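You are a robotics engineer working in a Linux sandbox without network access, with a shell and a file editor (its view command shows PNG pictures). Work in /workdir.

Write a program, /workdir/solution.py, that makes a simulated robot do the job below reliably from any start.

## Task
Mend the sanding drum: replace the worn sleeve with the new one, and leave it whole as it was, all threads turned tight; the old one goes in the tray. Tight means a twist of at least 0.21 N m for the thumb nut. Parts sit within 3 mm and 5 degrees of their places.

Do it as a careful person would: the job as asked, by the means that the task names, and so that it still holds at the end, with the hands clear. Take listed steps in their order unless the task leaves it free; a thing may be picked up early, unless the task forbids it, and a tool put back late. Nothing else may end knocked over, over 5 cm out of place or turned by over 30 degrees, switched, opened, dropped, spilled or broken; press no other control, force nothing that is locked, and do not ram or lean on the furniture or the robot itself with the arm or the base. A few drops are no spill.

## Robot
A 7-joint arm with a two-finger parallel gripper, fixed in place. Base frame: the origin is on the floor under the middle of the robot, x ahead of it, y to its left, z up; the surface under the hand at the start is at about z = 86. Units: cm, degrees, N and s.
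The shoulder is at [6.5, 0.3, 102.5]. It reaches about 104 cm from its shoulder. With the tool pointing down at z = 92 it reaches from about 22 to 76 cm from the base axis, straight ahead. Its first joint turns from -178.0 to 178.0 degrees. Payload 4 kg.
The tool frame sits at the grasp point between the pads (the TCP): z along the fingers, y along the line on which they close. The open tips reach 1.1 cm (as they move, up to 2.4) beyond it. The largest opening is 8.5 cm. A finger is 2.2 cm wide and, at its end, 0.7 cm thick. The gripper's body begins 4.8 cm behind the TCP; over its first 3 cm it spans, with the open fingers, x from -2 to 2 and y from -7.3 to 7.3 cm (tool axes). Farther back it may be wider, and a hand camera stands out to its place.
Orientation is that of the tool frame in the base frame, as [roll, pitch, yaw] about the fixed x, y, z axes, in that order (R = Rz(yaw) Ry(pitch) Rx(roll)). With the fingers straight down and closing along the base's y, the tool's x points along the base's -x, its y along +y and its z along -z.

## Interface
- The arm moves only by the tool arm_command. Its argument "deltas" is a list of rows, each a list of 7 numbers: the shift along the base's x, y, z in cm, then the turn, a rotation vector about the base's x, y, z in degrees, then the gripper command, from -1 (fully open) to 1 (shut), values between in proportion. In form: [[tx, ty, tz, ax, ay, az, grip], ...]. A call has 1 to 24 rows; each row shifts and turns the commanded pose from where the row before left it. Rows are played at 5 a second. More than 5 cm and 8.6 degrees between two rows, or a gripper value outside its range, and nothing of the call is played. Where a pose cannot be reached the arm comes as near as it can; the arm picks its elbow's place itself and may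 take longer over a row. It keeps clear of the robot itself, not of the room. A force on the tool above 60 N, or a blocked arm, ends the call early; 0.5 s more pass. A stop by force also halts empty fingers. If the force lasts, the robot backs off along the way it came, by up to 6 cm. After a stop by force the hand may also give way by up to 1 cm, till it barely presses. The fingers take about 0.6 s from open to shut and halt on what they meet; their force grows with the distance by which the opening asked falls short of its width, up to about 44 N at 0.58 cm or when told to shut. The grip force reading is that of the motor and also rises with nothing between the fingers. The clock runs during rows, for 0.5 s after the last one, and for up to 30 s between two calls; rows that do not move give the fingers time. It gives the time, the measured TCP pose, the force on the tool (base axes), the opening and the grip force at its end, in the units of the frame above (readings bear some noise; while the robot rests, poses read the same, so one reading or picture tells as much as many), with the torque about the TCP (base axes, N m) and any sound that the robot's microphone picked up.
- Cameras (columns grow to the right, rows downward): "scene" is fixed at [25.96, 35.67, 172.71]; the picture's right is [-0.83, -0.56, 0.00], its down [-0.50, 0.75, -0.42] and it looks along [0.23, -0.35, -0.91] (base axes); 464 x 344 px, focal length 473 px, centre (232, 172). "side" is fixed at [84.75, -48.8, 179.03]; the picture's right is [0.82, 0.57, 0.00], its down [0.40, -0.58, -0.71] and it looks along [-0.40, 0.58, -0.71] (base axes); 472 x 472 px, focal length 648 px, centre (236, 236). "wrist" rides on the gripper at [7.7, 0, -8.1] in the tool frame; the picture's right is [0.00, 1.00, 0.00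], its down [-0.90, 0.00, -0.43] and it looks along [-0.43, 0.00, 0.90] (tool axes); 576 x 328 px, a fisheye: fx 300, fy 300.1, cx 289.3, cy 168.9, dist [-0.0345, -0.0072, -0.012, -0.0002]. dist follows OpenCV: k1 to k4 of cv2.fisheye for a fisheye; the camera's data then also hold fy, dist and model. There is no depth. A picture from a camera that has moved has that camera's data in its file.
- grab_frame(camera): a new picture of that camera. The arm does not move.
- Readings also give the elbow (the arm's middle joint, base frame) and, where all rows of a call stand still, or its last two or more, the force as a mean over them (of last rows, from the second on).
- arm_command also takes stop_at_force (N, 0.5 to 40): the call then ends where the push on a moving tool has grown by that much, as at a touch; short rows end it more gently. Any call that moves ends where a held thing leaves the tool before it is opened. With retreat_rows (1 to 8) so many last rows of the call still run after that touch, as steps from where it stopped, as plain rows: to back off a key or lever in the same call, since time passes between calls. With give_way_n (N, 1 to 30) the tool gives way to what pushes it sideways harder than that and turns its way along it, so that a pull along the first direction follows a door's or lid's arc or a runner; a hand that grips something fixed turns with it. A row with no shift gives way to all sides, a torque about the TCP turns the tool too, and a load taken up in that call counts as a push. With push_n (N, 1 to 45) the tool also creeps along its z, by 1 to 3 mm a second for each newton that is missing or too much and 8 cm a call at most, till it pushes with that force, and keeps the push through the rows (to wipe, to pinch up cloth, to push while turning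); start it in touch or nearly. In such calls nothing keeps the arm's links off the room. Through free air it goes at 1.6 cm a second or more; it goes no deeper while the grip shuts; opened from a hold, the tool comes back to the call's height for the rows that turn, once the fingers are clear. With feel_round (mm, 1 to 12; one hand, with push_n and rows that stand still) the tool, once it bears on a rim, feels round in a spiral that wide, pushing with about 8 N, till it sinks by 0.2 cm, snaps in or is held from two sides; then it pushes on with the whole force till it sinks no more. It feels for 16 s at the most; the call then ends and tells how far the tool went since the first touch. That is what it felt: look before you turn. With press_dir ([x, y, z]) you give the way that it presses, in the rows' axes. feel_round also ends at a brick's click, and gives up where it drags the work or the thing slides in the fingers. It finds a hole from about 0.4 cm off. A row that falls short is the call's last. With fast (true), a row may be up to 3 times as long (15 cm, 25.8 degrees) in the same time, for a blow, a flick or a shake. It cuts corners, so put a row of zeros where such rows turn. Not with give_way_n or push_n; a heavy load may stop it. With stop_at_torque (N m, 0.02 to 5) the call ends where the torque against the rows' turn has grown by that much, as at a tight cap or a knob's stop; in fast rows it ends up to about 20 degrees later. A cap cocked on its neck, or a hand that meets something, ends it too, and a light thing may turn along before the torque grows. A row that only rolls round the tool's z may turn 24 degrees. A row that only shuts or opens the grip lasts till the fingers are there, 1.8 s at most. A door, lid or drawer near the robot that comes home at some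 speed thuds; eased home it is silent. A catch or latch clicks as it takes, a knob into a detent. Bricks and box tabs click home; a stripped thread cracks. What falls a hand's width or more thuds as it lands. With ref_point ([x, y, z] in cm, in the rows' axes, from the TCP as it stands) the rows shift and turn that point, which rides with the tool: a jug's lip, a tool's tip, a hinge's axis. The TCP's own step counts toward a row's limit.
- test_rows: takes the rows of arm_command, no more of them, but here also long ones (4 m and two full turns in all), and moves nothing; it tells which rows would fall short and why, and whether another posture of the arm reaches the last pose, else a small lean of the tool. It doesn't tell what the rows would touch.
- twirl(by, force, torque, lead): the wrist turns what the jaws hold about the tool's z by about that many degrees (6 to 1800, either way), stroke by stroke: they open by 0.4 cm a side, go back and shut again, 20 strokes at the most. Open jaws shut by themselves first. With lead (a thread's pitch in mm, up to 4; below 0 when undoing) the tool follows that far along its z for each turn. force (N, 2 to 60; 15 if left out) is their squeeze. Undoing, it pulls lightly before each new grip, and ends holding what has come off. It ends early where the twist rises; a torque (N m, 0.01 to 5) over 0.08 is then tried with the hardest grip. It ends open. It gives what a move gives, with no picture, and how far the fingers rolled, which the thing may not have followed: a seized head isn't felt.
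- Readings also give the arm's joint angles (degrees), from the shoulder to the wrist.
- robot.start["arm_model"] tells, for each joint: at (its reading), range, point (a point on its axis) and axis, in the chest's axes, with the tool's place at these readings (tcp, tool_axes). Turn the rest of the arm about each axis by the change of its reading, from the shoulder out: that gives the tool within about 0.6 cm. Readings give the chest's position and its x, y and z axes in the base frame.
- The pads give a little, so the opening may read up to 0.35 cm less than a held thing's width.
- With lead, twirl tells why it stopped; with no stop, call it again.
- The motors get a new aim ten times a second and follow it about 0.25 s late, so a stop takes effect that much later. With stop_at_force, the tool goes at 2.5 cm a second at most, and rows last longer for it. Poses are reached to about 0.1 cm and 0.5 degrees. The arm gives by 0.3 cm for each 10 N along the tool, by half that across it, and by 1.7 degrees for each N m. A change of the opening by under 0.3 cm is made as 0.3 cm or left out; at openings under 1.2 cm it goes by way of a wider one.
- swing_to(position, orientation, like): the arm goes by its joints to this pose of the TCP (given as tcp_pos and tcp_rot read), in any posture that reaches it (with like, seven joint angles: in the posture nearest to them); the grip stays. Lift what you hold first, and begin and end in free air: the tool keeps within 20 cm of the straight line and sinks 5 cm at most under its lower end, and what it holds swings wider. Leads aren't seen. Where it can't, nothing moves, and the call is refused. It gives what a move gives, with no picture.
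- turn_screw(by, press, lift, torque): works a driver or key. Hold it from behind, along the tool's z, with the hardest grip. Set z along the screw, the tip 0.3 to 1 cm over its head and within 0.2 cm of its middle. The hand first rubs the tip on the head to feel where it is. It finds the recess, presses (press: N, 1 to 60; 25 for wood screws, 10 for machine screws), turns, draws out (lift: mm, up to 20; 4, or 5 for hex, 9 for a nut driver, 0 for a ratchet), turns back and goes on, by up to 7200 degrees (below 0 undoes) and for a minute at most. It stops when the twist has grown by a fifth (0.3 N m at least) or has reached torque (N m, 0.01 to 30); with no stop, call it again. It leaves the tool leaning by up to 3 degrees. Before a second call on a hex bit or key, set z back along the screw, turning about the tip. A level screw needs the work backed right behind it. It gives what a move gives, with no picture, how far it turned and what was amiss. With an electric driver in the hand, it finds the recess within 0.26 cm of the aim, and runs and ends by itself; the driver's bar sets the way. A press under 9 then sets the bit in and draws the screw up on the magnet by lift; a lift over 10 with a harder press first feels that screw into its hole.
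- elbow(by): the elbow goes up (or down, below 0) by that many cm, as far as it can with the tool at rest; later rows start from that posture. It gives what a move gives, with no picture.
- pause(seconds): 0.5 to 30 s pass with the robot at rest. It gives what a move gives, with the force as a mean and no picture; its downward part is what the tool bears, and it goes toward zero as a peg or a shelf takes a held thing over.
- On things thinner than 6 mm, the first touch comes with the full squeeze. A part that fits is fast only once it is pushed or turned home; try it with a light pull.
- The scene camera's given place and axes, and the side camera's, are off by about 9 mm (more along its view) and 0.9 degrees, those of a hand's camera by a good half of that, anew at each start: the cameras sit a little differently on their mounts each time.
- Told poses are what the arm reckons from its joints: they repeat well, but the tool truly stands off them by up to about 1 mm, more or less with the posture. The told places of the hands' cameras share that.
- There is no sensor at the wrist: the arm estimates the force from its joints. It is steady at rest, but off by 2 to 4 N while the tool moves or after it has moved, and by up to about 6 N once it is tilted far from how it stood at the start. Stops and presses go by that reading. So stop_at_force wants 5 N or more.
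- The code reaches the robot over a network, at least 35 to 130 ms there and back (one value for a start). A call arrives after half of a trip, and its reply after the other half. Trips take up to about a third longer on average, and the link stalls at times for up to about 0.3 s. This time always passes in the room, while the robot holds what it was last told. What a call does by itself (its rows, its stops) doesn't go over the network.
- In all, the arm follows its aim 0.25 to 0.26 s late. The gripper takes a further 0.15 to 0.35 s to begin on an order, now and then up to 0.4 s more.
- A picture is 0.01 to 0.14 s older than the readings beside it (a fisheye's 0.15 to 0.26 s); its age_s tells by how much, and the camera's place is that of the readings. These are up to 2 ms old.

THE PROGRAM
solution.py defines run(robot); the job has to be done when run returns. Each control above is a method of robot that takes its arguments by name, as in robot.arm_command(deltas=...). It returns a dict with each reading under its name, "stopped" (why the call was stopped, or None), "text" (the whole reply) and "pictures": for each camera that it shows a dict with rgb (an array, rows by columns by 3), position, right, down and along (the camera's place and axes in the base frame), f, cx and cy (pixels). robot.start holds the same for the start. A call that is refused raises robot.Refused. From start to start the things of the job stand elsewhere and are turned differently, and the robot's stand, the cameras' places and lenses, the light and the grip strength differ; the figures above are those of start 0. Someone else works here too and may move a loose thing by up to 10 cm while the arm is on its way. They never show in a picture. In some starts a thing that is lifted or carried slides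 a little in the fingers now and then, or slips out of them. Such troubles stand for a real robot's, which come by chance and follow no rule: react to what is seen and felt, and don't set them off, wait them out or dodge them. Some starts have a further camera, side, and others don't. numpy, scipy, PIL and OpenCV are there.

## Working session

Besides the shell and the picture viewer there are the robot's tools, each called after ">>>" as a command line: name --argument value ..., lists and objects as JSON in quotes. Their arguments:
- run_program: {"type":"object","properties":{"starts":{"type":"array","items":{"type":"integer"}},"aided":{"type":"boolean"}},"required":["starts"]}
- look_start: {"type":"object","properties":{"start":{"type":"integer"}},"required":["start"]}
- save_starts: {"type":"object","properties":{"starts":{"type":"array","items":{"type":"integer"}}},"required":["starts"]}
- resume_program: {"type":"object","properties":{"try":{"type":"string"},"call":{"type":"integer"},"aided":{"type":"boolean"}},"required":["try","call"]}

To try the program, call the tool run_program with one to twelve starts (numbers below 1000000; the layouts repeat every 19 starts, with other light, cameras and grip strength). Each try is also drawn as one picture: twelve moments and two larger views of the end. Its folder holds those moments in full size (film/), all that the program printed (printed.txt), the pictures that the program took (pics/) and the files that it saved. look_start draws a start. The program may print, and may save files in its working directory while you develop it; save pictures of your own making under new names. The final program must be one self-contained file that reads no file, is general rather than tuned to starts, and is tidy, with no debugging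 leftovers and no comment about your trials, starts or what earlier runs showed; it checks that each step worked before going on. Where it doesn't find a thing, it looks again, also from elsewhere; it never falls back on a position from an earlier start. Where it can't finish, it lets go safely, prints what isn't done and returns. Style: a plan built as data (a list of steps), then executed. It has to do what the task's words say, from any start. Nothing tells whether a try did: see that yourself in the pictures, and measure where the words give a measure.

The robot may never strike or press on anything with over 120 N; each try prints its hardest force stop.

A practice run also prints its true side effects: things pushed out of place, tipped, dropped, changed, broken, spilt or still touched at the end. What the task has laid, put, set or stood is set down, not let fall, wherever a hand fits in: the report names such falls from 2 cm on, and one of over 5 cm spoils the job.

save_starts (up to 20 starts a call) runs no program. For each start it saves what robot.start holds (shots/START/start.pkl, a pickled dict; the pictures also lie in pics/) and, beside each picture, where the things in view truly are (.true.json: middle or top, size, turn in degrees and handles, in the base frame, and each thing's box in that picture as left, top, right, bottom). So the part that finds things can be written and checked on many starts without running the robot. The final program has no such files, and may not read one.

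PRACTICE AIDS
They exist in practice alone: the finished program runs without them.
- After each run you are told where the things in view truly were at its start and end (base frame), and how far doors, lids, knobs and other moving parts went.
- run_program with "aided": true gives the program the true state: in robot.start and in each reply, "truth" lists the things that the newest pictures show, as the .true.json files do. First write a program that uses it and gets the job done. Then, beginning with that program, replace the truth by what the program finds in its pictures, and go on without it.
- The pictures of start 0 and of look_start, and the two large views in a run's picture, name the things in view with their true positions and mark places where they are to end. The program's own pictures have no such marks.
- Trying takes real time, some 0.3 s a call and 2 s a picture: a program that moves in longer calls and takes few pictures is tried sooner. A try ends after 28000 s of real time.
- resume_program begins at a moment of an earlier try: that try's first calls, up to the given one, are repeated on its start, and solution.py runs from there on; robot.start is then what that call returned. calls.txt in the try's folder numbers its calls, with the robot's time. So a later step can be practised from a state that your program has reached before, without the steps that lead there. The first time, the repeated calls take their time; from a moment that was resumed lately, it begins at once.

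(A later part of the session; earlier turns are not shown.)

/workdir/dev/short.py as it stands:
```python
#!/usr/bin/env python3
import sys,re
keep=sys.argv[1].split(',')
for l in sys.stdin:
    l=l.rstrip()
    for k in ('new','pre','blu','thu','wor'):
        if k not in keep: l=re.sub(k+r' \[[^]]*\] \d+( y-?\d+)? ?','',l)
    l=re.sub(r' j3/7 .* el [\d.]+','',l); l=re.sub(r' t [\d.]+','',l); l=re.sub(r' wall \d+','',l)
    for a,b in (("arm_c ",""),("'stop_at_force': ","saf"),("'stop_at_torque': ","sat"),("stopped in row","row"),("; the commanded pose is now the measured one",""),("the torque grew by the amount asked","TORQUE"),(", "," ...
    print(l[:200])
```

```bash
cd /workdir && cat dev/lib.py && cat dev/ctx.sh dev/lg.sh dev/show.py dev/t8.py && ls runs | tail -20
```

```text
import sys,pickle,glob,time,json,re,os
exec(open('/workdir/src/a_parts.py').read()+open('/workdir/src/b_vision.py').read()+open('/workdir/src/c_arm.py').read()+open('/workdir/src/d_job.py').read())
np.set_printoptions(suppress=True,precision=2,linewidth=160)
def picmap(run):
    d=glob.glob(f'/workdir/runs/{run}*')[0]
    g=[int(l.split()[0]) for l in open(d+'/calls.txt') if 'grab_frame' in l]
    f=sorted(glob.glob(d+'/pics/*_wrist.png'),key=lambda p:int(os.path.basename(p).split('_')[0]))[1:]
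    return dict(zip(g[len(g)-len(f):],f))
def mount_of(run):
    d=glob.glob(f'/workdir/runs/{run}*')[0]
    for l in open(d+'/log.txt'):
        if l.startswith('mount'):
            a,b=re.findall(r'\[.*?\]',l); return np.array(eval(a)),np.array(eval(b))
    return np.zeros(6),None
def P(run,n,mount=None):
    f=picmap(run)[n]; c=json.load(open(f[:-3]+'json')); c['rgb']=cv2.imread(f)[:,:,::-1].copy()
    return View(c,mount_of(run)[0] if mount is None else mount)
def L(f,m=np.zeros(6)):
    d=pickle.load(open(f,'rb')); v=View(d['cam'],m); v.truth={t['name']:t for t in d['truth']}; return v
def draw(v,items=(),sc=2,box=None,label=''):
    im=cv2.resize(v.picture['rgb'][:,:,::-1],None,fx=sc,fy=sc,interpolation=cv2.INTER_CUBIC)
    for part,pose in items:
        for p in v.project(outline(part,pose,v.eye)[0]):
            cv2.circle(im,(int((p[0]+.5)*sc),int((p[1]+.5)*sc)),1,(0,255,0),-1)
    if box: im=im[int(box[2]*sc):int(box[3]*sc),int(box[0]*sc):int(box[1]*sc)].copy()
    cv2.putText(im,str(label),(4,14),0,0.5,(0,255,255),1)
    return im
def sheet(ims,cols):
    ims=list(ims)
    while len(ims)%cols: ims.append(ims[0]*0)
    cv2.imwrite('/workdir/dev/t.png',np.vstack([np.hstack(ims[i:i+cols]) for i in range(0,len(ims),cols)]))
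def truths(run):
    d=glob.glob(f'/workdir/runs/{run}*')[0]; out={}
    for l in open(d+'/log.txt'):
        m=re.match(r'  #(\d+) pic (.*)',l)
        if m: out[int(m[1])]={k:(np.array(eval(c)),int(t)) for k,c,t in re.findall(r'(\w+) (\[.*?\]) (\d+)',m[2])}
    return out
KEY={'thu':NUT,'blu':COLLAR,'pre':PLATE,'wor':WORN,'new':NEW}
def log(*a): print(*a)
class _R: pass
def rebuild(run,upto):
    """Job with relief, tray and poses as at that call (poses from truth)."""
    r=_R(); r.start=pickle.load(open(glob.glob('/workdir/shots/1/start.pkl')[0],'rb'))
    job=Job(r); job.arm.mount,job.axis=mount_of(run); job.relief=Relief(job.axis); T=truths(run)
    for n in picmap(run):
        if n<=upto:
            v=P(run,n)
            if n<24 or abs(v.axes[2,2])>0.995 and v.eye[2]>112:
                job.relief.add(v)
                if n>18 and job.tray is None: job.tray=spot_tray(v,v.eye[:2],26)
            for k,(c,t) in T.get(n,{}).items(): job.poses[KEY[k]]=upright(c,c[2]-KEY[k].height/2)
    return job
def hmap(job,h,c,reach=22,sc=5,marks=()):
    g=job.relief.grid; i,j=np.round((np.array(c[:2])-g[0,0,:2])/0.5).astype(int); n=int(reach*2)
    im=cv2.applyColorMap(np.clip((h-BENCH)*15,0,255).astype(np.uint8),cv2.COLORMAP_TURBO)
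    im[(h<=BENCH)&job.relief.bare]=(90,90,90)
    for m in marks:
        a,b=np.round((np.array(m[:2])-g[0,0,:2])/0.5).astype(int); im[a,b]=255
    return cv2.resize(im[i-n:i+n,j-n:j+n][::-1,::-1],None,fx=sc,fy=sc,interpolation=cv2.INTER_NEAREST)
#!/bin/bash
# ctx.sh run pattern before after [nth] [keep]
d=$(ls -d /workdir/runs/$1* | head -1)
n=$(grep -n "$2" $d/log.txt | sed -n "${5:-1}p" | cut -d: -f1)
sed -n "$((n-$3)),$((n+$4))p" $d/log.txt | /workdir/dev/short.py ${6:-thu}
#!/bin/bash
# lg.sh run from to [width]
d=$(ls -d /workdir/runs/$1* | head -1)
awk -v a=$2 -v b=$3 '{ if (match($0,/^  #[0-9]+/)) n=substr($0,4,RLENGTH-3)+0; if (n>=a && n<=b) print }' $d/log.txt | sed -e "s/'stop_at_force'/saf/; s/'force': 30, //; s/, 'lead': -\?1.25//; s/arm_c //; s/stopped in row/row/" | cut -c1-${4:-200}
from lib import *
run=sys.argv[1]; cols=int(sys.argv[2]); sc=float(sys.argv[3])
sheet([draw(P(run,int(n),np.zeros(6)),sc=sc,label=n) for n in sys.argv[4:]],cols)
from lib import *
ims=[]
for run,n in [('015_start0',286),('015_start10',257),('015_start10',259)]:
    v=P(run,n); c=v.project(truths(run)[n]['thu'][0]); x,y=np.clip(c,[40,40],[536,288]).astype(int)
    ims.append(np.hstack([draw(v,sc=1,label=n),cv2.resize(draw(v,sc=4,box=(x-40,x+40,y-40,y+40)),(328,328))]))
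sheet(ims,1)
012_start4
013_start0
013_start1
013_start2
013_start5
013_start6
013_start7
013_start8
013_start9
014_start1
015_start0
015_start10
015_start11
015_start12
015_start14
015_start5
015_start6
015_start7
015_start8
015_start9
```

>>> run_program --starts '[0,1,2,3,4,5]' --aided true

```text
start 0: the program ran to its end; ended at 1663 s after 634 calls; force stops 0; side effects: none; picture: runs/016_start0/film.png
truly, at the start (base frame, cm): new sleeve middle [58.3, 21.5, 88.5], turned -117.0 degrees; pressure plate middle [52.4, 8.0, 95.6], turned -90.0 degrees; blue collar middle [52.4, 8.0, 96.8], turned -90.0 degrees; thumb nut middle [52.4, 8.0, 98.3], turned -90.0 degrees; worn sleeve middle [52.4, 8.0, 92.5], turned -90.0 degrees; drum scrap top [45.7, 23.3, 86.4], turned -92.0 degrees; tray middle [45.7, 23.3, 87.2], turned -92.0 degrees; vice jaw middle [38.4, -15.0, 93.0], slid to 0.0 (shut 0.0, open 8.0); vice screw bar middle [30.9, -15.0, 90.6], turned to 0.0 degrees (shut 0.0, open 200.0); pencil middle [65.5, 23.0, 86.4], turned -85.0 degrees
truly, at the end (base frame, cm): new sleeve middle [56.0, 19.5, 88.5], turned 101.0 degrees; pressure plate middle [61.6, 1.1, 87.2], turned -106.0 degrees; blue collar middle [55.6, -2.2, 86.5], turned -18.0 degrees; thumb nut middle [65.3, 0.1, 88.7], turned -104.0 degrees; worn sleeve middle [52.4, 8.0, 92.5], turned -90.0 degrees; drum scrap top [45.6, 27.5, 86.4], turned -67.0 degrees; wooden mallet middle [67.3, -3.1, 90.1], turned -1.0 degrees; open wax tin middle [67.8, 0.4, 87.1], turned -89.0 degrees; finishing sponge middle [73.0, -23.0, 87.6]; sander switch middle [84.5, 5.0, 91.5], turned to -10.0 degrees (shut -10.0, open 10.0); steel dish middle [90.0, -22.0, 87.8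], turned -90.0 degrees; vice jaw middle [38.4, -15.0, 93.0], slid to 0.0 (shut 0.0, open 8.0); sanding disc middle [87.6, 19.0, 99.0], turned to 0.0 degrees (shut 0.0, open 360.0); pencil middle [65.6, 23.0, 86.4], turned -84.0 degrees; vice screw bar middle [30.9, -15.0, 90.6], turned to 0.0 degrees (shut 0.0, open 200.0); linseed oil bottle middle [105.0, -22.0, 95.4], turned -100.0 degrees
truly, parts that move: vice jaw slides from 0 (shut) to 80 (open) mm: 0 at the start, 0 to 0 on the way, 0 at the end; vice screw bar turns from 0 (shut) to 200 (open) degrees: 0 at the start, 0 to 0 on the way, 0 at the end; sanding disc turns from 0 (shut) to 360 (open) degrees: 0 at the start, 0 to 0 on the way, 0 at the end; sander switch turns from -10 (shut) to 10 (open) degrees: -10 at the start, -10 to -10 on the way, -10 at the end

start 1: the program ran to its end; ended at 548 s after 277 calls; force stops 0; side effects: pencil was pushed out of place; drum sleeve is still touched; pressed on vice jaw with the arm or base; picture: runs/016_start1/film.png
truly, at the start (base frame, cm): new sleeve middle [57.6, 21.3, 88.5], turned -60.0 degrees; pressure plate middle [52.4, 13.0, 95.6], turned -90.0 degrees; blue collar middle [52.4, 13.0, 96.8], turned -90.0 degrees; thumb nut middle [52.4, 13.0, 98.3], turned -90.0 degrees; worn sleeve middle [52.4, 13.0, 92.5], turned -90.0 degrees; drum scrap top [44.8, 22.4, 86.4], turned -89.0 degrees; tray middle [44.8, 22.4, 87.2], turned -89.0 degrees; pencil middle [65.5, 28.0, 86.4], turned -85.0 degrees; vice jaw middle [38.4, -10.0, 93.0], slid to 0.0 (shut 0.0, open 8.0); vice screw bar middle [30.9, -10.0, 90.6], turned to 0.0 degrees (shut 0.0, open 200.0)
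truly, at the end (base frame, cm): new sleeve middle [48.0, 36.9, 104.8], turned 115.0 degrees; pressure plate middle [52.4, 13.0, 95.6], turned -90.0 degrees; blue collar middle [46.0, 3.5, 86.5], turned -76.0 degrees; thumb nut middle [72.0, 26.4, 86.9], turned 8.0 degrees; worn sleeve middle [52.4, 13.0, 92.5], turned -90.0 degrees; drum scrap top [39.6, 22.3, 86.4], turned -83.0 degrees; tray middle [39.6, 22.3, 87.2], turned -83.0 degrees; pine offcut middle [67.0, 45.0, 87.0], turned -80.0 degrees; dowel pin middle [75.8, 47.7, 89.4], turned -90.0 degrees; dowel pin middle [77.0, 45.6, 89.4], turned -90.0 degrees; dowel tin middle [77.0, 47.0, 88.0], turned -90.0 degrees; pencil middle [78.5, 39.9, 86.4], turned 50.0 degrees; dowel pin middle [78.2, 47.7, 89.4], turned -90.0 degrees; rough spacer block middle [70.5, 58.5, 87.0], turned 2.0 degrees; rough spacer block middle [70.9, 63.5, 87.0], turned -2.0 degrees; open wax tin middle [70.0, 5.0, 87.1], turned -90.0 degrees
truly, parts that move: vice jaw slides from 0 (shut) to 80 (open) mm: 0 at the start, 0 to 0 on the way, 0 at the end; vice screw bar turns from 0 (shut) to 200 (open) degrees: 0 at the start, 0 to 0 on the way, 0 at the end; sander switch turns from -10 (shut) to 10 (open) degrees: -10 at the start, -10 to -10 on the way, -10 at the end; sanding disc turns from 0 (shut) to 360 (open) degrees: 0 at the start, 0 to 0 on the way, 0 at the end

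start 2: the program ran to its end; ended at 724 s after 345 calls; force stops 0; side effects: none; picture: runs/016_start2/film.png
truly, at the start (base frame, cm): new sleeve middle [54.1, 12.4, 88.5], turned 177.0 degrees; pressure plate middle [62.4, 3.0, 95.6], turned -90.0 degrees; blue collar middle [62.4, 3.0, 96.8], turned -90.0 degrees; thumb nut middle [62.4, 3.0, 98.3], turned -90.0 degrees; worn sleeve middle [62.4, 3.0, 92.5], turned -90.0 degrees; drum scrap top [65.7, 17.9, 86.4], turned -67.0 degrees; vice jaw middle [48.4, -20.0, 93.0], slid to 0.0 (shut 0.0, open 8.0); vice screw bar middle [40.9, -20.0, 90.6], turned to 0.0 degrees (shut 0.0, open 200.0); tray middle [65.7, 17.9, 87.2], turned -67.0 degrees
truly, at the end (base frame, cm): new sleeve middle [69.3, -19.1, 88.5], turned 147.0 degrees; pressure plate middle [62.6, 9.6, 88.4], turned 21.0 degrees; blue collar middle [55.5, 13.4, 86.5], turned -145.0 degrees; thumb nut middle [80.2, -42.7, 1.6], turned -80.0 degrees; worn sleeve middle [62.4, 3.0, 92.5], turned -90.0 degrees; drum scrap top [65.9, 18.6, 86.4], turned -69.0 degrees; tray middle [65.9, 18.6, 87.2], turned -69.0 degrees; pencil middle [75.5, 18.0, 86.4], turned -85.0 degrees; pine offcut middle [77.0, 35.0, 87.0], turned -80.0 degrees; open wax tin middle [80.0, -5.0, 87.1], turned -90.0 degrees; vice jaw middle [48.4, -20.0, 93.0], slid to 0.0 (shut 0.0, open 8.0); vice screw bar middle [40.9, -20.0, 90.6], turned to 0.0 degrees (shut 0.0, open 200.0)
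truly, parts that move: vice jaw slides from 0 (shut) to 80 (open) mm: 0 at the start, 0 to 0 on the way, 0 at the end; vice screw bar turns from 0 (shut) to 200 (open) degrees: 0 at the start, 0 to 0 on the way, 0 at the end; sanding disc turns from 0 (shut) to 360 (open) degrees: 0 at the start, 0 to 0 on the way, 0 at the end; sander switch turns from -10 (shut) to 10 (open) degrees: -10 at the start, -10 to -10 on the way, -10 at the end

start 3: the program ran to its end; ended at 1456 s after 670 calls; force stops 0; side effects: drum nut was dropped, not set down; picture: runs/016_start3/film.png
truly, at the start (base frame, cm): new sleeve middle [38.6, 9.2, 88.5], turned -175.0 degrees; pressure plate middle [47.4, 13.0, 95.6], turned -90.0 degrees; blue collar middle [47.4, 13.0, 96.8], turned -90.0 degrees; thumb nut middle [47.4, 13.0, 98.3], turned -90.0 degrees; worn sleeve middle [47.4, 13.0, 92.5], turned -90.0 degrees; drum scrap top [48.2, 27.9, 86.4], turned 72.0 degrees
truly, at the end (base frame, cm): new sleeve middle [56.5, 0.4, 88.5], turned -85.0 degrees; pressure plate middle [41.8, 13.1, 89.4], turned -16.0 degrees; blue collar middle [70.5, 38.9, 87.0], turned -176.0 degrees; thumb nut middle [59.9, 13.5, 86.9], turned 69.0 degrees; worn sleeve middle [47.4, 13.0, 92.5], turned -94.0 degrees; drum scrap top [48.1, 27.7, 86.4], turned 71.0 degrees; open wax tin middle [65.0, 5.0, 87.1], turned -90.0 degrees; pencil middle [60.5, 28.0, 86.4], turned -85.0 degrees; sander switch middle [79.5, 10.0, 91.5], turned to -10.0 degrees (shut -10.0, open 10.0); tray middle [48.1, 27.7, 87.2], turned 71.0 degrees; sanding disc middle [82.6, 24.0, 99.0], turned to 0.0 degrees (shut 0.0, open 360.0); wooden mallet middle [76.0, -3.0, 89.0], turned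 2.0 degrees; pine offcut middle [62.0, 45.0, 87.0], turned -80.0 degrees; finishing sponge middle [68.0, -18.0, 87.6]; dowel pin middle [72.0, 45.6, 89.4], turned -90.0 degrees; vice jaw middle [33.4, -10.0, 93.0], slid to 0.0 (shut 0.0, open 8.0)
truly, parts that move: sander switch turns from -10 (shut) to 10 (open) degrees: -10 at the start, -10 to -10 on the way, -10 at the end; sanding disc turns from 0 (shut) to 360 (open) degrees: 0 at the start, 0 to 0 on the way, 0 at the end; vice jaw slides from 0 (shut) to 80 (open) mm: 0 at the start, 0 to 0 on the way, 0 at the end; vice screw bar turns from 0 (shut) to 200 (open) degrees: 0 at the start, 0 to 0 on the way, 0 at the end

start 4: the program ran to its end; ended at 1098 s after 481 calls; force stops 0; side effects: pencil was pushed out of place; picture: runs/016_start4/film.png
truly, at the start (base frame, cm): new sleeve middle [43.5, -3.3, 88.5], turned 16.0 degrees; pressure plate middle [52.4, -2.0, 95.6], turned -90.0 degrees; blue collar middle [52.4, -2.0, 96.8], turned -90.0 degrees; thumb nut middle [52.4, -2.0, 98.3], turned -90.0 degrees; worn sleeve middle [52.4, -2.0, 92.5], turned -90.0 degrees; drum scrap top [54.8, 11.5, 86.4], turned -116.0 degrees; vice jaw middle [38.4, -25.0, 93.0], slid to 0.0 (shut 0.0, open 8.0); vice screw bar middle [30.9, -25.0, 90.6], turned to 0.0 degrees (shut 0.0, open 200.0)
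truly, at the end (base frame, cm): new sleeve middle [54.5, -13.2, 88.5], turned 26.0 degrees; pressure plate middle [44.9, 20.4, 86.6], turned 61.0 degrees; blue collar middle [69.4, -28.3, 86.5], turned 101.0 degrees; thumb nut middle [68.6, 1.7, 86.9], turned 143.0 degrees; worn sleeve middle [52.4, -2.0, 92.5], turned -90.0 degrees; drum scrap top [44.4, 46.7, 86.4], turned -95.0 degrees; vice jaw middle [38.4, -25.0, 93.0], slid to 0.0 (shut 0.0, open 8.0); vice screw bar middle [30.9, -25.0, 90.6], turned to 0.0 degrees (shut 0.0, open 200.0); open wax tin middle [70.0, -10.0, 87.1], turned -90.0 degrees; pencil middle [68.6, 12.8, 86.4], turned -85.0 degrees
truly, parts that move: vice jaw slides from 0 (shut) to 80 (open) mm: 0 at the start, 0 to 0 on the way, 0 at the end; vice screw bar turns from 0 (shut) to 200 (open) degrees: 0 at the start, 0 to 0 on the way, 0 at the end; sanding disc turns from 0 (shut) to 360 (open) degrees: 0 at the start, 0 to 0 on the way, 0 at the end; sander switch turns from -10 (shut) to 10 (open) degrees: -10 at the start, -10 to -10 on the way, -10 at the end

start 5: the program ran to its end; ended at 1290 s after 600 calls; force stops 0; side effects: none; picture: runs/016_start5/film.png
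truly, at the start (base frame, cm): new sleeve middle [72.7, 21.0, 88.5], turned 167.0 degrees; pressure plate middle [67.4, 3.0, 95.6], turned -90.0 degrees; blue collar middle [67.4, 3.0, 96.8], turned -90.0 degrees; thumb nut middle [67.4, 3.0, 98.3], turned -90.0 degrees; worn sleeve middle [67.4, 3.0, 92.5], turned -90.0 degrees; drum scrap top [60.4, 14.9, 86.4], turned -97.0 degrees; tray middle [60.4, 14.9, 87.2], turned -97.0 degrees
truly, at the end (base frame, cm): new sleeve middle [66.4, 27.9, 88.5], turned 12.0 degrees; pressure plate middle [71.8, -15.0, 86.6], turned -46.0 degrees; blue collar middle [56.9, 5.1, 86.5], turned 24.0 degrees; thumb nut middle [100.0, -10.1, 86.9], turned 116.0 degrees; worn sleeve middle [67.4, 3.0, 92.5], turned -90.0 degrees; drum scrap top [60.4, 14.9, 86.4], turned -97.0 degrees; tray middle [60.4, 14.9, 87.2], turned -97.0 degrees; vice jaw middle [53.4, -20.0, 93.0], slid to 0.0 (shut 0.0, open 8.0); vice screw bar middle [45.9, -20.0, 90.6], turned to 0.0 degrees (shut 0.0, open 200.0); pencil middle [80.5, 18.0, 86.4], turned -85.0 degrees; open wax tin middle [85.0, -5.1, 87.1], turned -90.0 degrees; pine offcut middle [82.0, 35.0, 87.0], turned -80.0 degrees
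truly, parts that move: vice jaw slides from 0 (shut) to 80 (open) mm: 0 at the start, 0 to 0 on the way, 0 at the end; vice screw bar turns from 0 (shut) to 200 (open) degrees: 0 at the start, 0 to 0 on the way, 0 at the end; sanding disc turns from 0 (shut) to 360 (open) degrees: 0 at the start, 0 to 0 on the way, 0 at the end; sander switch turns from -10 (shut) to 10 (open) degrees: -10 at the start, -10 to -10 on the way, -10 at the end
```

```bash
cd /workdir && for s in 0 1 2 3 4 5; do echo "=== $s"; awk '{ if (match($0,/^  #[0-9]+/)) n=substr($0,4,RLENGTH-3)+0; if ($0 ~ /^(DROP|RESULT|PRINT)/) print n": "$0 }' runs/016_start$s/log.txt | cut -c1-140; done
```

```text
=== 0
111: DROP thumb nut [ 49.81  11.44 105.76] 60.0
194: PRINT recover: the thumb nut is not in sight
285: RESULT True thumb nut 581
318: DROP thumb nut [ 58.74   4.74 105.82] 10.0
332: PRINT recover: the fingers do not get round the thumb nut
343: PRINT recover: the fingers do not get round the thumb nut
353: PRINT recover: the fingers do not get round the thumb nut
362: PRINT recover: the fingers do not get round the thumb nut
372: PRINT recover: the fingers do not get round the thumb nut
383: PRINT recover: the fingers do not get round the thumb nut
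384: RESULT False thumb nut 152
402: DROP blue collar [ 54.77  -1.33 105.69] 10.0
440: PRINT recover: the fingers do not get round the blue collar
457: PRINT recover: the fingers did not close on the blue collar
470: PRINT recover: the fingers do not get round the blue collar
476: PRINT recover: there is no room for the hand at the blue collar
476: PRINT recover: there is no room for the hand at the blue collar
476: PRINT recover: there is no room for the hand at the blue collar
477: RESULT False blue collar 211
498: DROP new sleeve [ 52.77  14.54 105.85] 10.0
535: RESULT True new sleeve 89
568: DROP pressure plate [ 57.79   5.18 105.81] 60.0
633: PRINT recover: there is no room for the hand at the pressure plate
633: PRINT recover: there is no room for the hand at the pressure plate
633: PRINT recover: there is no room for the hand at the pressure plate
633: PRINT recover: there is no room for the hand at the pressure plate
633: PRINT recover: there is no room for the hand at the pressure plate
633: PRINT recover: there is no room for the hand at the pressure plate
634: RESULT False pressure plate 178
=== 1
85: DROP thumb nut [ 51.41  21.45 105.81] 60.0
95: PRINT recover: something is in the way
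99: PRINT recover: something is in the way
100: PRINT recover: the arm did not arrive (it fell short)
103: PRINT recover: something is in the way
106: PRINT recover: something is in the way
112: PRINT recover: something is in the way
113: RESULT False thumb nut 64
114: PRINT take: the arm did not arrive (stopped in row 8: the arm was blocked (hand on something outside); the commanded pose is now the me
133: DROP blue collar [ 58.28  23.49 105.65] 10.0
150: PRINT recover: the arm did not arrive (stopped in row 4: the held thing left the tool; the commanded pose is now the measured one)
188: RESULT True blue collar 121
223: DROP new sleeve [ 56.6    8.16 105.66] 10.0
239: PRINT recover: the arm did not arrive (stopped in row 5: the arm was blocked (upper arm on something outside); the commanded pose is no
240: PRINT recover: the arm did not arrive (stopped in row 2: the arm was blocked; the commanded pose is now the measured one)
241: PRINT recover: the arm did not arrive (stopped in row 2: the arm was blocked (upper arm on something outside); the commanded pose is no
242: PRINT recover: the arm did not arrive (stopped in row 3: the arm was blocked; the commanded pose is now the measured one)
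243: PRINT recover: the arm did not arrive (stopped in row 3: the arm was blocked (upper arm on something outside); the commanded pose is no
245: PRINT recover: the arm did not arrive (stopped in row 3: the arm was blocked (upper arm on something outside); the commanded pose is no
246: RESULT False new sleeve 49
248: PRINT aside: the arm did not arrive (stopped in row 4: the arm was blocked (upper arm on something outside); the commanded pose is now 
250: PRINT aside: the arm did not arrive (stopped in row 4: the arm was blocked (upper arm on something outside); the commanded pose is now 
252: PRINT aside: the arm did not arrive (stopped in row 3: the arm was blocked (upper arm on something outside); the commanded pose is now 
254: PRINT aside: the arm did not arrive (stopped in row 4: the arm was blocked (upper arm on something outside); the commanded pose is now 
256: PRINT aside: the arm did not arrive (stopped in row 5: the arm was blocked (upper arm on something outside); the commanded pose is now 
258: PRINT aside: the arm did not arrive (stopped in row 4: the arm was blocked (upper arm on something outside); the commanded pose is now 
259: PRINT let go where it is borne: the arm did not arrive (stopped in row 5: the arm was blocked (upper arm on something outside); the com
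260: PRINT let go where it is borne: the arm did not arrive (stopped in row 6: the arm was blocked (upper arm on something outside); the com
261: PRINT let go where it is borne: the arm did not arrive (stopped in row 6: the arm was blocked (upper arm on something outside); the com
262: PRINT let go where it is borne: the arm did not arrive (stopped in row 5: the arm was blocked (upper arm on something outside); the com
263: PRINT let go where it is borne: the arm did not arrive (stopped in row 6: the arm was blocked (upper arm on something outside); the com
264: PRINT let go where it is borne: the arm did not arrive (stopped in row 5: the arm was blocked (upper arm on something outside); the com
265: PRINT take: row 1 steps farther than a row can; nothing moved
265: PRINT take: row 1 steps farther than a row can; nothing moved
265: PRINT take: row 1 steps farther than a row can; nothing moved
265: PRINT take: row 1 steps farther than a row can; nothing moved
265: PRINT take: row 1 steps farther than a row can; nothing moved
265: PRINT take: row 1 steps farther than a row can; nothing moved
265: RESULT notake pressure plate
265: PRINT take: row 1 steps farther than a row can; nothing moved
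265: PRINT take: row 1 steps farther than a row can; nothing moved
265: PRINT take: row 1 steps farther than a row can; nothing moved
265: PRINT take: row 1 steps farther than a row can; nothing moved
265: PRINT take: row 1 steps farther than a row can; nothing moved
265: PRINT take: row 1 steps farther than a row can; nothing moved
265: RESULT notake blue collar
=== 2
91: DROP thumb nut [ 62.57  -0.85 105.73] 60.0
110: PRINT recover: there is no room for the hand at the thumb nut
110: PRINT recover: there is no room for the hand at the thumb nut
110: PRINT recover: there is no room for the hand at the thumb nut
110: PRINT recover: there is no room for the hand at the thumb nut
110: PRINT recover: there is no room for the hand at the thumb nut
110: PRINT recover: there is no room for the hand at the thumb nut
111: RESULT False thumb nut 67
129: DROP blue collar [ 63.54   5.93 105.7 ] 10.0
164: RESULT True blue collar 67
195: DROP new sleeve [ 73.5    3.35 105.69] 10.0
227: RESULT True new sleeve 59
257: DROP pressure plate [ 61.58   5.89 105.76] 35.0
275: PRINT recover: there is no room for the hand at the pressure plate
275: PRINT recover: there is no room for the hand at the pressure plate
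275: PRINT recover: there is no room for the hand at the pressure plate
275: PRINT recover: there is no room for the hand at the pressure plate
275: PRINT recover: there is no room for the hand at the pressure plate
275: PRINT recover: there is no room for the hand at the pressure plate
276: RESULT False pressure plate 48
295: DROP blue collar [ 55.55  -5.11 105.8 ] 60.0
331: RESULT True blue collar 82
=== 3
85: DROP thumb nut [ 41.5   21.31 105.66] 35.0
118: RESULT True thumb nut 72
148: DROP thumb nut [ 43.78  19.45 105.77] 60.0
160: PRINT recover: the fingers do not get round the thumb nut
171: PRINT recover: the fingers do not get round the thumb nut
202: PRINT recover: the fingers do not get round the thumb nut
213: PRINT recover: the fingers do not get round the thumb nut
249: RESULT True thumb nut 253
278: DROP blue collar [ 53.35  23.23 105.82] 35.0
284: PRINT recover: something is in the way
287: PRINT recover: something is in the way
290: PRINT recover: something is in the way
293: PRINT recover: something is in the way
296: PRINT recover: something is in the way
299: PRINT recover: something is in the way
300: RESULT False blue collar 40
319: DROP new sleeve [ 55.73  19.32 105.63] 35.0
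351: RESULT True new sleeve 64
380: DROP pressure plate [ 41.86  12.59 105.86] 10.0
397: PRINT recover: something is in the way
400: PRINT recover: the arm did not arrive (it fell short)
403: PRINT recover: something is in the way
410: PRINT recover: there is no room for the hand at the pressure plate
410: PRINT recover: there is no room for the hand at the pressure plate
410: PRINT recover: there is no room for the hand at the pressure plate
411: RESULT False pressure plate 74
442: PRINT take: the thumb nut is no longer where it was
563: PRINT take: the thumb nut does not come to lie squarely in the hand
582: DROP thumb nut [ 41.8    3.43 105.8 ] 10.0
595: PRINT recover: the arm did not arrive (stopped in row 4: the held thing left the tool; the commanded pose is now the measured one)
658: RESULT True thumb nut 224
=== 4
88: DROP thumb nut [ 65.56   2.39 105.64] 60.0
110: PRINT recover: the fingers did not close on the thumb nut
131: PRINT recover: the fingers did not close on the thumb nut
145: PRINT recover: the fingers do not get round the thumb nut
169: PRINT recover: the arm did not arrive (stopped in row 4: the held thing left the tool; the commanded pose is now the measured one)
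182: PRINT recover: the fingers do not get round the thumb nut
199: PRINT recover: the thumb nut has slipped out of the fingers
200: RESULT False thumb nut 324
220: PRINT aside: the fingers do not get round the thumb nut
227: PRINT aside: there is no room for the hand at the thumb nut
230: PRINT aside: there is no room for the hand at the thumb nut
232: PRINT aside: there is no room for the hand at the thumb nut
234: PRINT aside: there is no room for the hand at the thumb nut
236: PRINT aside: there is no room for the hand at the thumb nut
238: PRINT take: there is no room for the hand at the thumb nut
240: PRINT take: there is no room for the hand at the thumb nut
242: PRINT take: there is no room for the hand at the thumb nut
244: PRINT take: there is no room for the hand at the thumb nut
246: PRINT take: there is no room for the hand at the thumb nut
248: PRINT take: there is no room for the hand at the thumb nut
248: RESULT notake thumb nut
266: DROP blue collar [ 50.45  -4.63 105.74] 35.0
279: PRINT recover: there is no room for the hand at the blue collar
279: PRINT recover: there is no room for the hand at the blue collar
279: PRINT recover: there is no room for the hand at the blue collar
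279: PRINT recover: there is no room for the hand at the blue collar
279: PRINT recover: there is no room for the hand at the blue collar
279: PRINT recover: there is no room for the hand at the blue collar
280: RESULT False blue collar 23
298: DROP new sleeve [ 47.18 -14.29 105.75] 10.0
357: RESULT True new sleeve 126
388: DROP pressure plate [ 51.06   1.02 105.78] 35.0
453: RESULT True pressure plate 165
471: PRINT take: there is no room for the hand at the thumb nut
473: PRINT take: there is no room for the hand at the thumb nut
475: PRINT take: there is no room for the hand at the thumb nut
477: PRINT take: there is no room for the hand at the thumb nut
479: PRINT take: there is no room for the hand at the thumb nut
481: PRINT take: there is no room for the hand at the thumb nut
481: RESULT notake thumb nut
=== 5
188: PRINT take: the thumb nut does not come to lie squarely in the hand
229: DROP thumb nut [ 73.87   2.2  105.83] 60.0
263: PRINT recover: the fingers do not get round the thumb nut
292: PRINT recover: there is no room for the hand at the thumb nut
292: PRINT recover: there is no room for the hand at the thumb nut
292: PRINT recover: there is no room for the hand at the thumb nut
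292: PRINT recover: there is no room for the hand at the thumb nut
292: PRINT recover: there is no room for the hand at the thumb nut
293: RESULT False thumb nut 224
310: DROP blue collar [ 69.37  -4.78 105.85] 60.0
345: RESULT True blue collar 72
376: DROP new sleeve [ 72.82   5.62 105.76] 60.0
420: RESULT True new sleeve 96
453: DROP pressure plate [ 74.16   3.34 105.85] 35.0
471: PRINT recover: the fingers do not get round the pressure plate
481: PRINT recover: the fingers do not get round the pressure plate
525: RESULT True pressure plate 170
556: DROP blue collar [ 67.12   7.07 105.78] 10.0
588: RESULT True blue collar 65
```

```bash
cd /workdir && dev/lg.sh 016_start1 80 116 230 | dev/short.py thu; echo ......; dev/lg.sh 016_start1 222 241 230 | dev/short.py new
```

```text
 #80 pic thu [52.6,12.8,101.3] 0 y-89 
hold thumb nut steady 0.73 [-0.04 0.08 -0. ] free 0.76 [-0.08 0.07 0.09] -0.64 foot [ 52.71 12.87 100.42]
 #81 [52.61,12.93,105.26] [9.9,0.0,135.8] F [-0.2,-1.7,-1.5] Tz -0.2 gap 3.01 27.3
 #82 [51.42,21.42,105.79] [-9.5,-59.9,108.0] F [0.4,2.4,1.3] Tz 0.06 gap 3.01 27.4
 #83 [51.41,21.45,105.81] [-0,-60.3,108.4] F [0.2,2.3,2.4] Tz -0.03 gap 4.54 0.1 heard: thud
 #84 [51.41,21.45,105.81] [-0,-60.3,108.4] F [0.3,2.2,2.3] Tz -0.01 gap 2.18 0.1
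 #85 [51.41,21.45,105.81] [-0,-60.3,108.4] F [0.4,2.2,2.4] Tz -0.02 gap 2.18 0.0
DROP thumb nut [ 51.41 21.45 105.81] 60.0
> locate thumb nut
 #86 [51.41,21.45,105.81] [-0,-60.3,108.4] F [0.4,2.3,2.3] Tz 0.01 gap 4.77 0.1
 #87 [47.8,21.83,107.44] [9.8,-24.9,27.9] F [1.3,-0.7,-1.5] Tz 0.2 gap 4.77 0.0
 #88 pic thu [72.0,26.4,86.9] 180 y8 
sight thumb nut 22 0 None
patch [70.72 26.03]
 #89 [70.44,25.74,105.27] [-9.9,-15.9,21.9] F [-0.2,-0.1,-1.0] Tz 0.22 gap 4.77 0.1
 #90 {saf: 12} [70.47,25.73,95.0] [-9.9,-15.9,21.9] F [0.9,-1.5,-0.9] Tz 0.31 gap 4.77 0.2
 #91 pic thu [72.0,26.4,86.9] 180 y8 
sight thumb nut 1.5 0 None
sight thumb nut 12 0 None
patch [72.49 32. ]
 #92 [70.41,25.77,105.38] [-9.9,-15.9,21.9] F [-0.5,-1.2,-1.9] Tz -0.03 gap 4.77 0.1
 #93 [72.06,31.6,105.35] [-9.8,-23.9,25.7] F [0.5,0.6,-1.3] Tz 0.0 gap 4.77 0.0
 #94 {saf: 12} [72.0,31.59,99.98] [9.6,-24.3,25.6] F [-1.5,-1.1,0.5] Tz 0.04 gap 4.77 0.0 row 15: FORCE
 #95 {saf: 12} [72.1,31.34,99.89] [9.1,-24.5,25.7] F [-1.8,-1.1,0.6] Tz 0.09 gap 4.77 0.0 row 8: FORCE
PRINT recover: something is in the way
> locate thumb nut
 #96 [72.13,31.31,99.89] [9.2,-24.5,25.6] F [-2.1,-1.4,0.4] Tz 0.07 gap 4.8 0.0
 #97 {saf: 12} [72.48,30.89,99.67] [178.2,-25.4,25.5] F [-0.4,-0.2,-1.2] Tz -0.07 gap 4.86 0.0 row 5: FORCE
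 #98 {saf: 12} [72.67,30.68,98.63] [178.0,-25.9,25.6] F [-2.4,-0.7,1.2] Tz 0.2 gap 5.09 0.1 row 11: FORCE
 #99 {saf: 12} [72.55,30.66,98.6] [177.7,-26.4,26.0] F [-2.6,-1.1,0.2] Tz 0.27 gap 4.61 0.1 row 8: FORCE
PRINT recover: something is in the way
> locate thumb nut
 #100 [72.66,30.64,105.16] [178.0,-26.1,25.3] F [1.5,-1.3,-2.1] Tz 0.1 gap 4.8 0.1
PRINT recover: the arm did not arrive (it fell short)
> locate thumb nut
 #101 [71.92,31.69,105.21] [177.7,-25.9,25.6] F [0.7,-1.1,-1.4] Tz 0.22 gap 4.8 0.1
 #102 {saf: 12} [71.92,31.66,99.85] [177.2,-26.3,25.5] F [0.3,-1.5,-0.9] Tz 0.07 gap 4.8 0.7 row 15: FORCE
 #103 {saf: 12} [71.88,31.72,99.82] [177.2,-26.2,25.7] F [-1.3,-1.6,-0.2] Tz 0.14 gap 4.8 0.3 row 7: FORCE
PRINT recover: something is in the way
> locate thumb nut
 #104 [71.89,31.7,99.85] [177.9,-26.1,25.4] F [0.9,-1.3,0.5] Tz 0.39 gap 4.8 0.2
 #105 {saf: 12} [71.8,31.69,99.77] [177.4,-26.5,25.9] F [-2.4,-1.5,-0.9] Tz 0.16 gap 4.8 0.0 row 4: FORCE
 #106 {saf: 12} [71.81,31.68,99.73] [177.2,-26.3,25.6] F [-1.8,-0.5,1.0] Tz 0.17 gap 4.8 0.3 row 7: FORCE
PRINT recover: something is in the way
> locate thumb nut
 #107 [71.83,31.65,99.75] [177.6,-25.8,25.9] F [-2.2,0.0,1.3] Tz 0.04 gap 4.8 0.9
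 #108 {saf: 12} [71.82,31.65,99.6] [177.1,-26.2,25.9] F [-1.1,-0.4,0.7] Tz 0.18 gap 4.83 0.2 row 4: FORCE
 #109 {saf: 12} [72.2,31.29,99.19] [177.4,-26.7,25.4] F [-2.0,-0.6,-0.8] Tz 0.24 gap 4.96 0.1 row 9: FORCE
 #110 {saf: 12} [71.84,31.37,96.49] [176.8,-27.0,25.5] F [-4.2,-1.5,0.7] Tz 0.23 gap 5.06 0.0 row 19: FORCE
 #111 {saf: 12} [71.72,31.48,96.22] [177.0,-26.7,25.3] F [-3.9,-0.4,-0.7] Tz 0.19 gap 4.96 0.0 row 5: FORCE
 #112 {saf: 12} [71.91,31.39,95.11] [176.6,-26.9,25.3] F [-2.9,-1.4,1.5] Tz 0.32 gap 4.8 0.1
PRINT recover: something is in the way
 #113 pic thu [72.0,26.4,86.9] 180 y8 
RESULT False thumb nut 64
 #114 [70.9,31.44,97.73] [9.3,-19.7,23.7] F [-1.7,-0.9,-1.0] Tz 0.26 gap 4.8 0.2 stops so far: 1 | row 8: the arm was blocked (hand on something outside); the commanded pose is now the
PRINT take: the arm did not arrive (row 8: the arm was blocked (hand on something outside))
 #115 [71.05,31.37,104.96] [9.0,-19.7,24.1] F [-0.1,-0.4,-2.4] Tz 0.12 gap 4.8 0.1 stops so far: 1
 #116 [38.52,9.16,113.43] [9.7,-24.9,16.0] F [0.0,0.5,-1.5] Tz -0.06 gap 4.8 0.0 stops so far: 1
......
 #222 [56.6,8.16,105.66] [0,-9.9,43.0] F [0.4,-0.7,-0.7] Tz -0.05 gap 5.09 0.0 stops so far: 1
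 #223 [56.6,8.16,105.66] [0,-9.9,43.0] F [0.5,-0.6,-0.8] Tz -0.04 gap 5.09 0.0 stops so far: 1
DROP new sleeve [ 56.6  8.16 105.66] 10.0
> locate new sleeve
 #224 [56.6,8.16,105.66] [0,-9.9,43.0] F [0.5,-0.7,-0.7] Tz -0.02 gap 7.07 0.0 stops so far: 1
 #225 [53.75,8.09,107.37] [-9.9,-25.0,9.5] F [1.9,-2.1,-1.9] Tz 0.1 gap 7.07 0.0 stops so far: 1
 #226 pic new [60.4,5.4,88.7] 90 y-114 
sight new sleeve 22 0.82 (array([60.55, 5.42,88.74]),90,157)
 #227 [60.53,5.48,105.13] [-0,0.2,5.7] F [-0.9,-0.6,-1.4] Tz 0.12 gap 7.07 0.1 stops so far: 1
 #228 {saf: 12} [60.51,5.5,96.93] [-0,0.2,5.7] F [-0.5,-0.9,0.5] Tz 0.19 gap 7.07 0.0 stops so far: 1
 #229 pic new [60.4,5.4,88.7] 90 y-114 
sight new sleeve 1.5 0.91 (array([60.46, 5.41,88.74]),90,156)
> pick_up new sleeve 
grip [60.36 5.46 90.06] -23.6 5 90.0
 #230 [60.52,5.51,96.96] [-0,0.1,5.7] F [-0.6,-0.9,0.7] Tz 0.18 gap 8.48 0.0 stops so far: 1
 #231 [60.5,5.5,105.09] [-0,0.1,5.7] F [-1.0,0.1,-1.6] Tz 0.06 gap 8.48 0.1 stops so far: 1
 #232 [60.32,5.5,105.14] [-9.8,-5.2,-23.4] F [-0.1,-0.9,-1.1] Tz -0.09 gap 8.48 0.1 stops so far: 1
 #233 {saf: 12} [60.33,5.52,95.99] [-9.8,-5.1,-23.4] F [-0.5,-0.6,-1.4] Tz 0.06 gap 8.48 0.0 stops so far: 1
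 #234 {saf: 8} [60.31,5.47,89.96] [-9.8,-5.1,-23.4] F [-0.7,-0.1,-0.3] Tz 0.08 gap 8.48 0.0 stops so far: 1
 #235 [60.31,5.48,89.98] [-9.8,-5.1,-23.4] F [-0.7,-0.1,0.0] Tz 0.08 gap 5.44 12.0 stops so far: 1
 #236 [60.31,5.52,91.38] [-9.8,-5.1,-23.4] F [-0.4,0.4,-2.1] Tz -0.06 gap 5.44 11.9 stops so far: 1
> set_down 
spot [49.47 34.97 86. ] 128.8 75 95.0
 #237 [60.32,5.56,105.15] [-9.8,-5.1,-23.4] F [-0.2,-1.1,-0.1] Tz -0.01 gap 5.44 12.9 stops so far: 1
 #238 [51.67,29.98,105.15] [-9.6,-65.3,106.6] F [-0.1,1.4,1.7] Tz -0.08 gap 5.44 13.2 stops so far: 1
 #239 [50.74,32.9,105.46] [9.0,-72.6,124.7] F [-0.5,1.3,1.9] Tz -0.3 gap 5.44 12.1 stops so far: 2 | row 5: the arm was blocked (upper arm on something outside); the commanded pose is now
PRINT recover: the arm did not arrive (row 5: the arm was blocked (upper arm on something outside))
> set_down 
spot [49.47 34.97 86. ] 128.8 75 95.09
 #240 [50.82,32.96,105.69] [178.0,-72.7,127.0] F [-0.7,2.2,2.0] Tz -0.09 gap 5.44 12.9 hardest press of base,trunk or arm so far: 33 N | stops so far: 3 | row 2: the arm was blocked; the
PRINT recover: the arm did not arrive (row 2: the arm was blocked)
> set_down 
spot [49.47 34.97 86. ] 128.8 75 95.09
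 #241 [50.95,32.87,105.99] [176.0,-73.0,129.7] F [-0.1,0.6,1.9] Tz -0.26 gap 5.44 12.1 hardest press of base,trunk or arm so far: 54 N | stops so far: 4 | row 2: the arm was blocked (uppe
PRINT recover: the arm did not arrive (row 2: the arm was blocked (upper arm on something outside))
> set_down 
spot [49.47 34.97 86. ] 128.8 75 95.07
```

View /workdir/runs/016_start1/film.png

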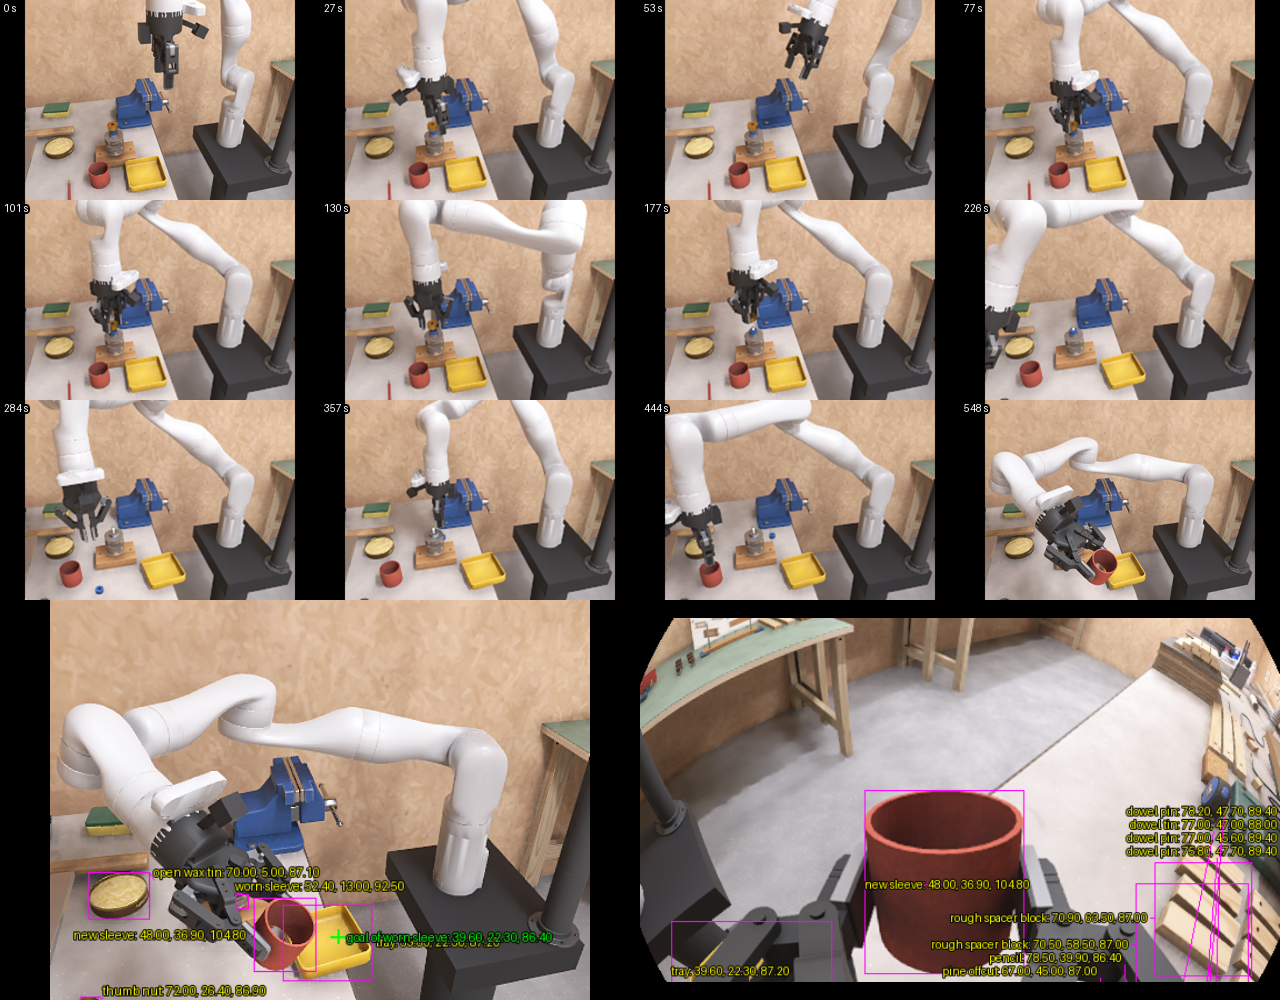

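```bash
cd /workdir/dev && python3 show.py 016_start1 2 1 88 91 113 226; cd ..; grep -h "^  #" runs/016_start1/log.txt | sed -n '225,242p' | grep -o "^  #[0-9]*\|j3/7.*el [0-9.]*" | paste - - | head -20; for d in runs/015_start* runs/016_start*; do echo $d $(grep -o " el [0-9.]*" $d/log.txt | awk '{print $2}' | sort -n | sed -n '1p;5p;20p' | tr '\n' ' '); done
```

```text
  #225	j3/7 -48.9 -12.6 el 143.81
  #226	  #227
j3/7 -41.1 -15.5 el 135.29	  #228
j3/7 -39.3 -17.8 el 134.31	  #229
  #230	j3/7 -39.4 -17.8 el 134.31
  #231	j3/7 -40.6 -15.3 el 135.42
  #232	j3/7 -35.2 -44.2 el 137.71
  #233	j3/7 -32.7 -47.1 el 136.4
  #234	j3/7 -31.6 -50.0 el 134.81
  #235	j3/7 -31.6 -50.0 el 134.81
  #236	j3/7 -31.9 -49.3 el 135.2
  #237	j3/7 -34.4 -43.9 el 137.69
  #238	j3/7 -94.8 66.9 el 113.59
  #239	j3/7 -96.9 77.6 el 108.7
  #240	j3/7 -97.0 78.4 el 108.78
  #241	j3/7 -97.1 79.3 el 108.81
  #242	j3/7 -97.0 79.6 el 108.81
runs/015_start0 127.39 128.69 129.61
runs/015_start10 121.29 122.68 125.41
runs/015_start11 125.0 126.81 129.99
runs/015_start12 128.0 128.51 128.79
runs/015_start14 125.38 125.71 127.4
runs/015_start5 128.2 128.29 129.29
runs/015_start6 127.51 127.72 128.49
runs/015_start7 128.89 129.4 129.91
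runs/015_start8 127.52 127.73 128.49
runs/015_start9 128.7 128.79 129.39
runs/016_start0 116.19 120.5 129.29
runs/016_start1 108.7 108.79 108.9
runs/016_start2 115.0 117.4 126.09
runs/016_start3 109.51 111.59 122.1
runs/016_start4 109.51 112.39 125.8
runs/016_start5 120.0 124.49 126.5
```

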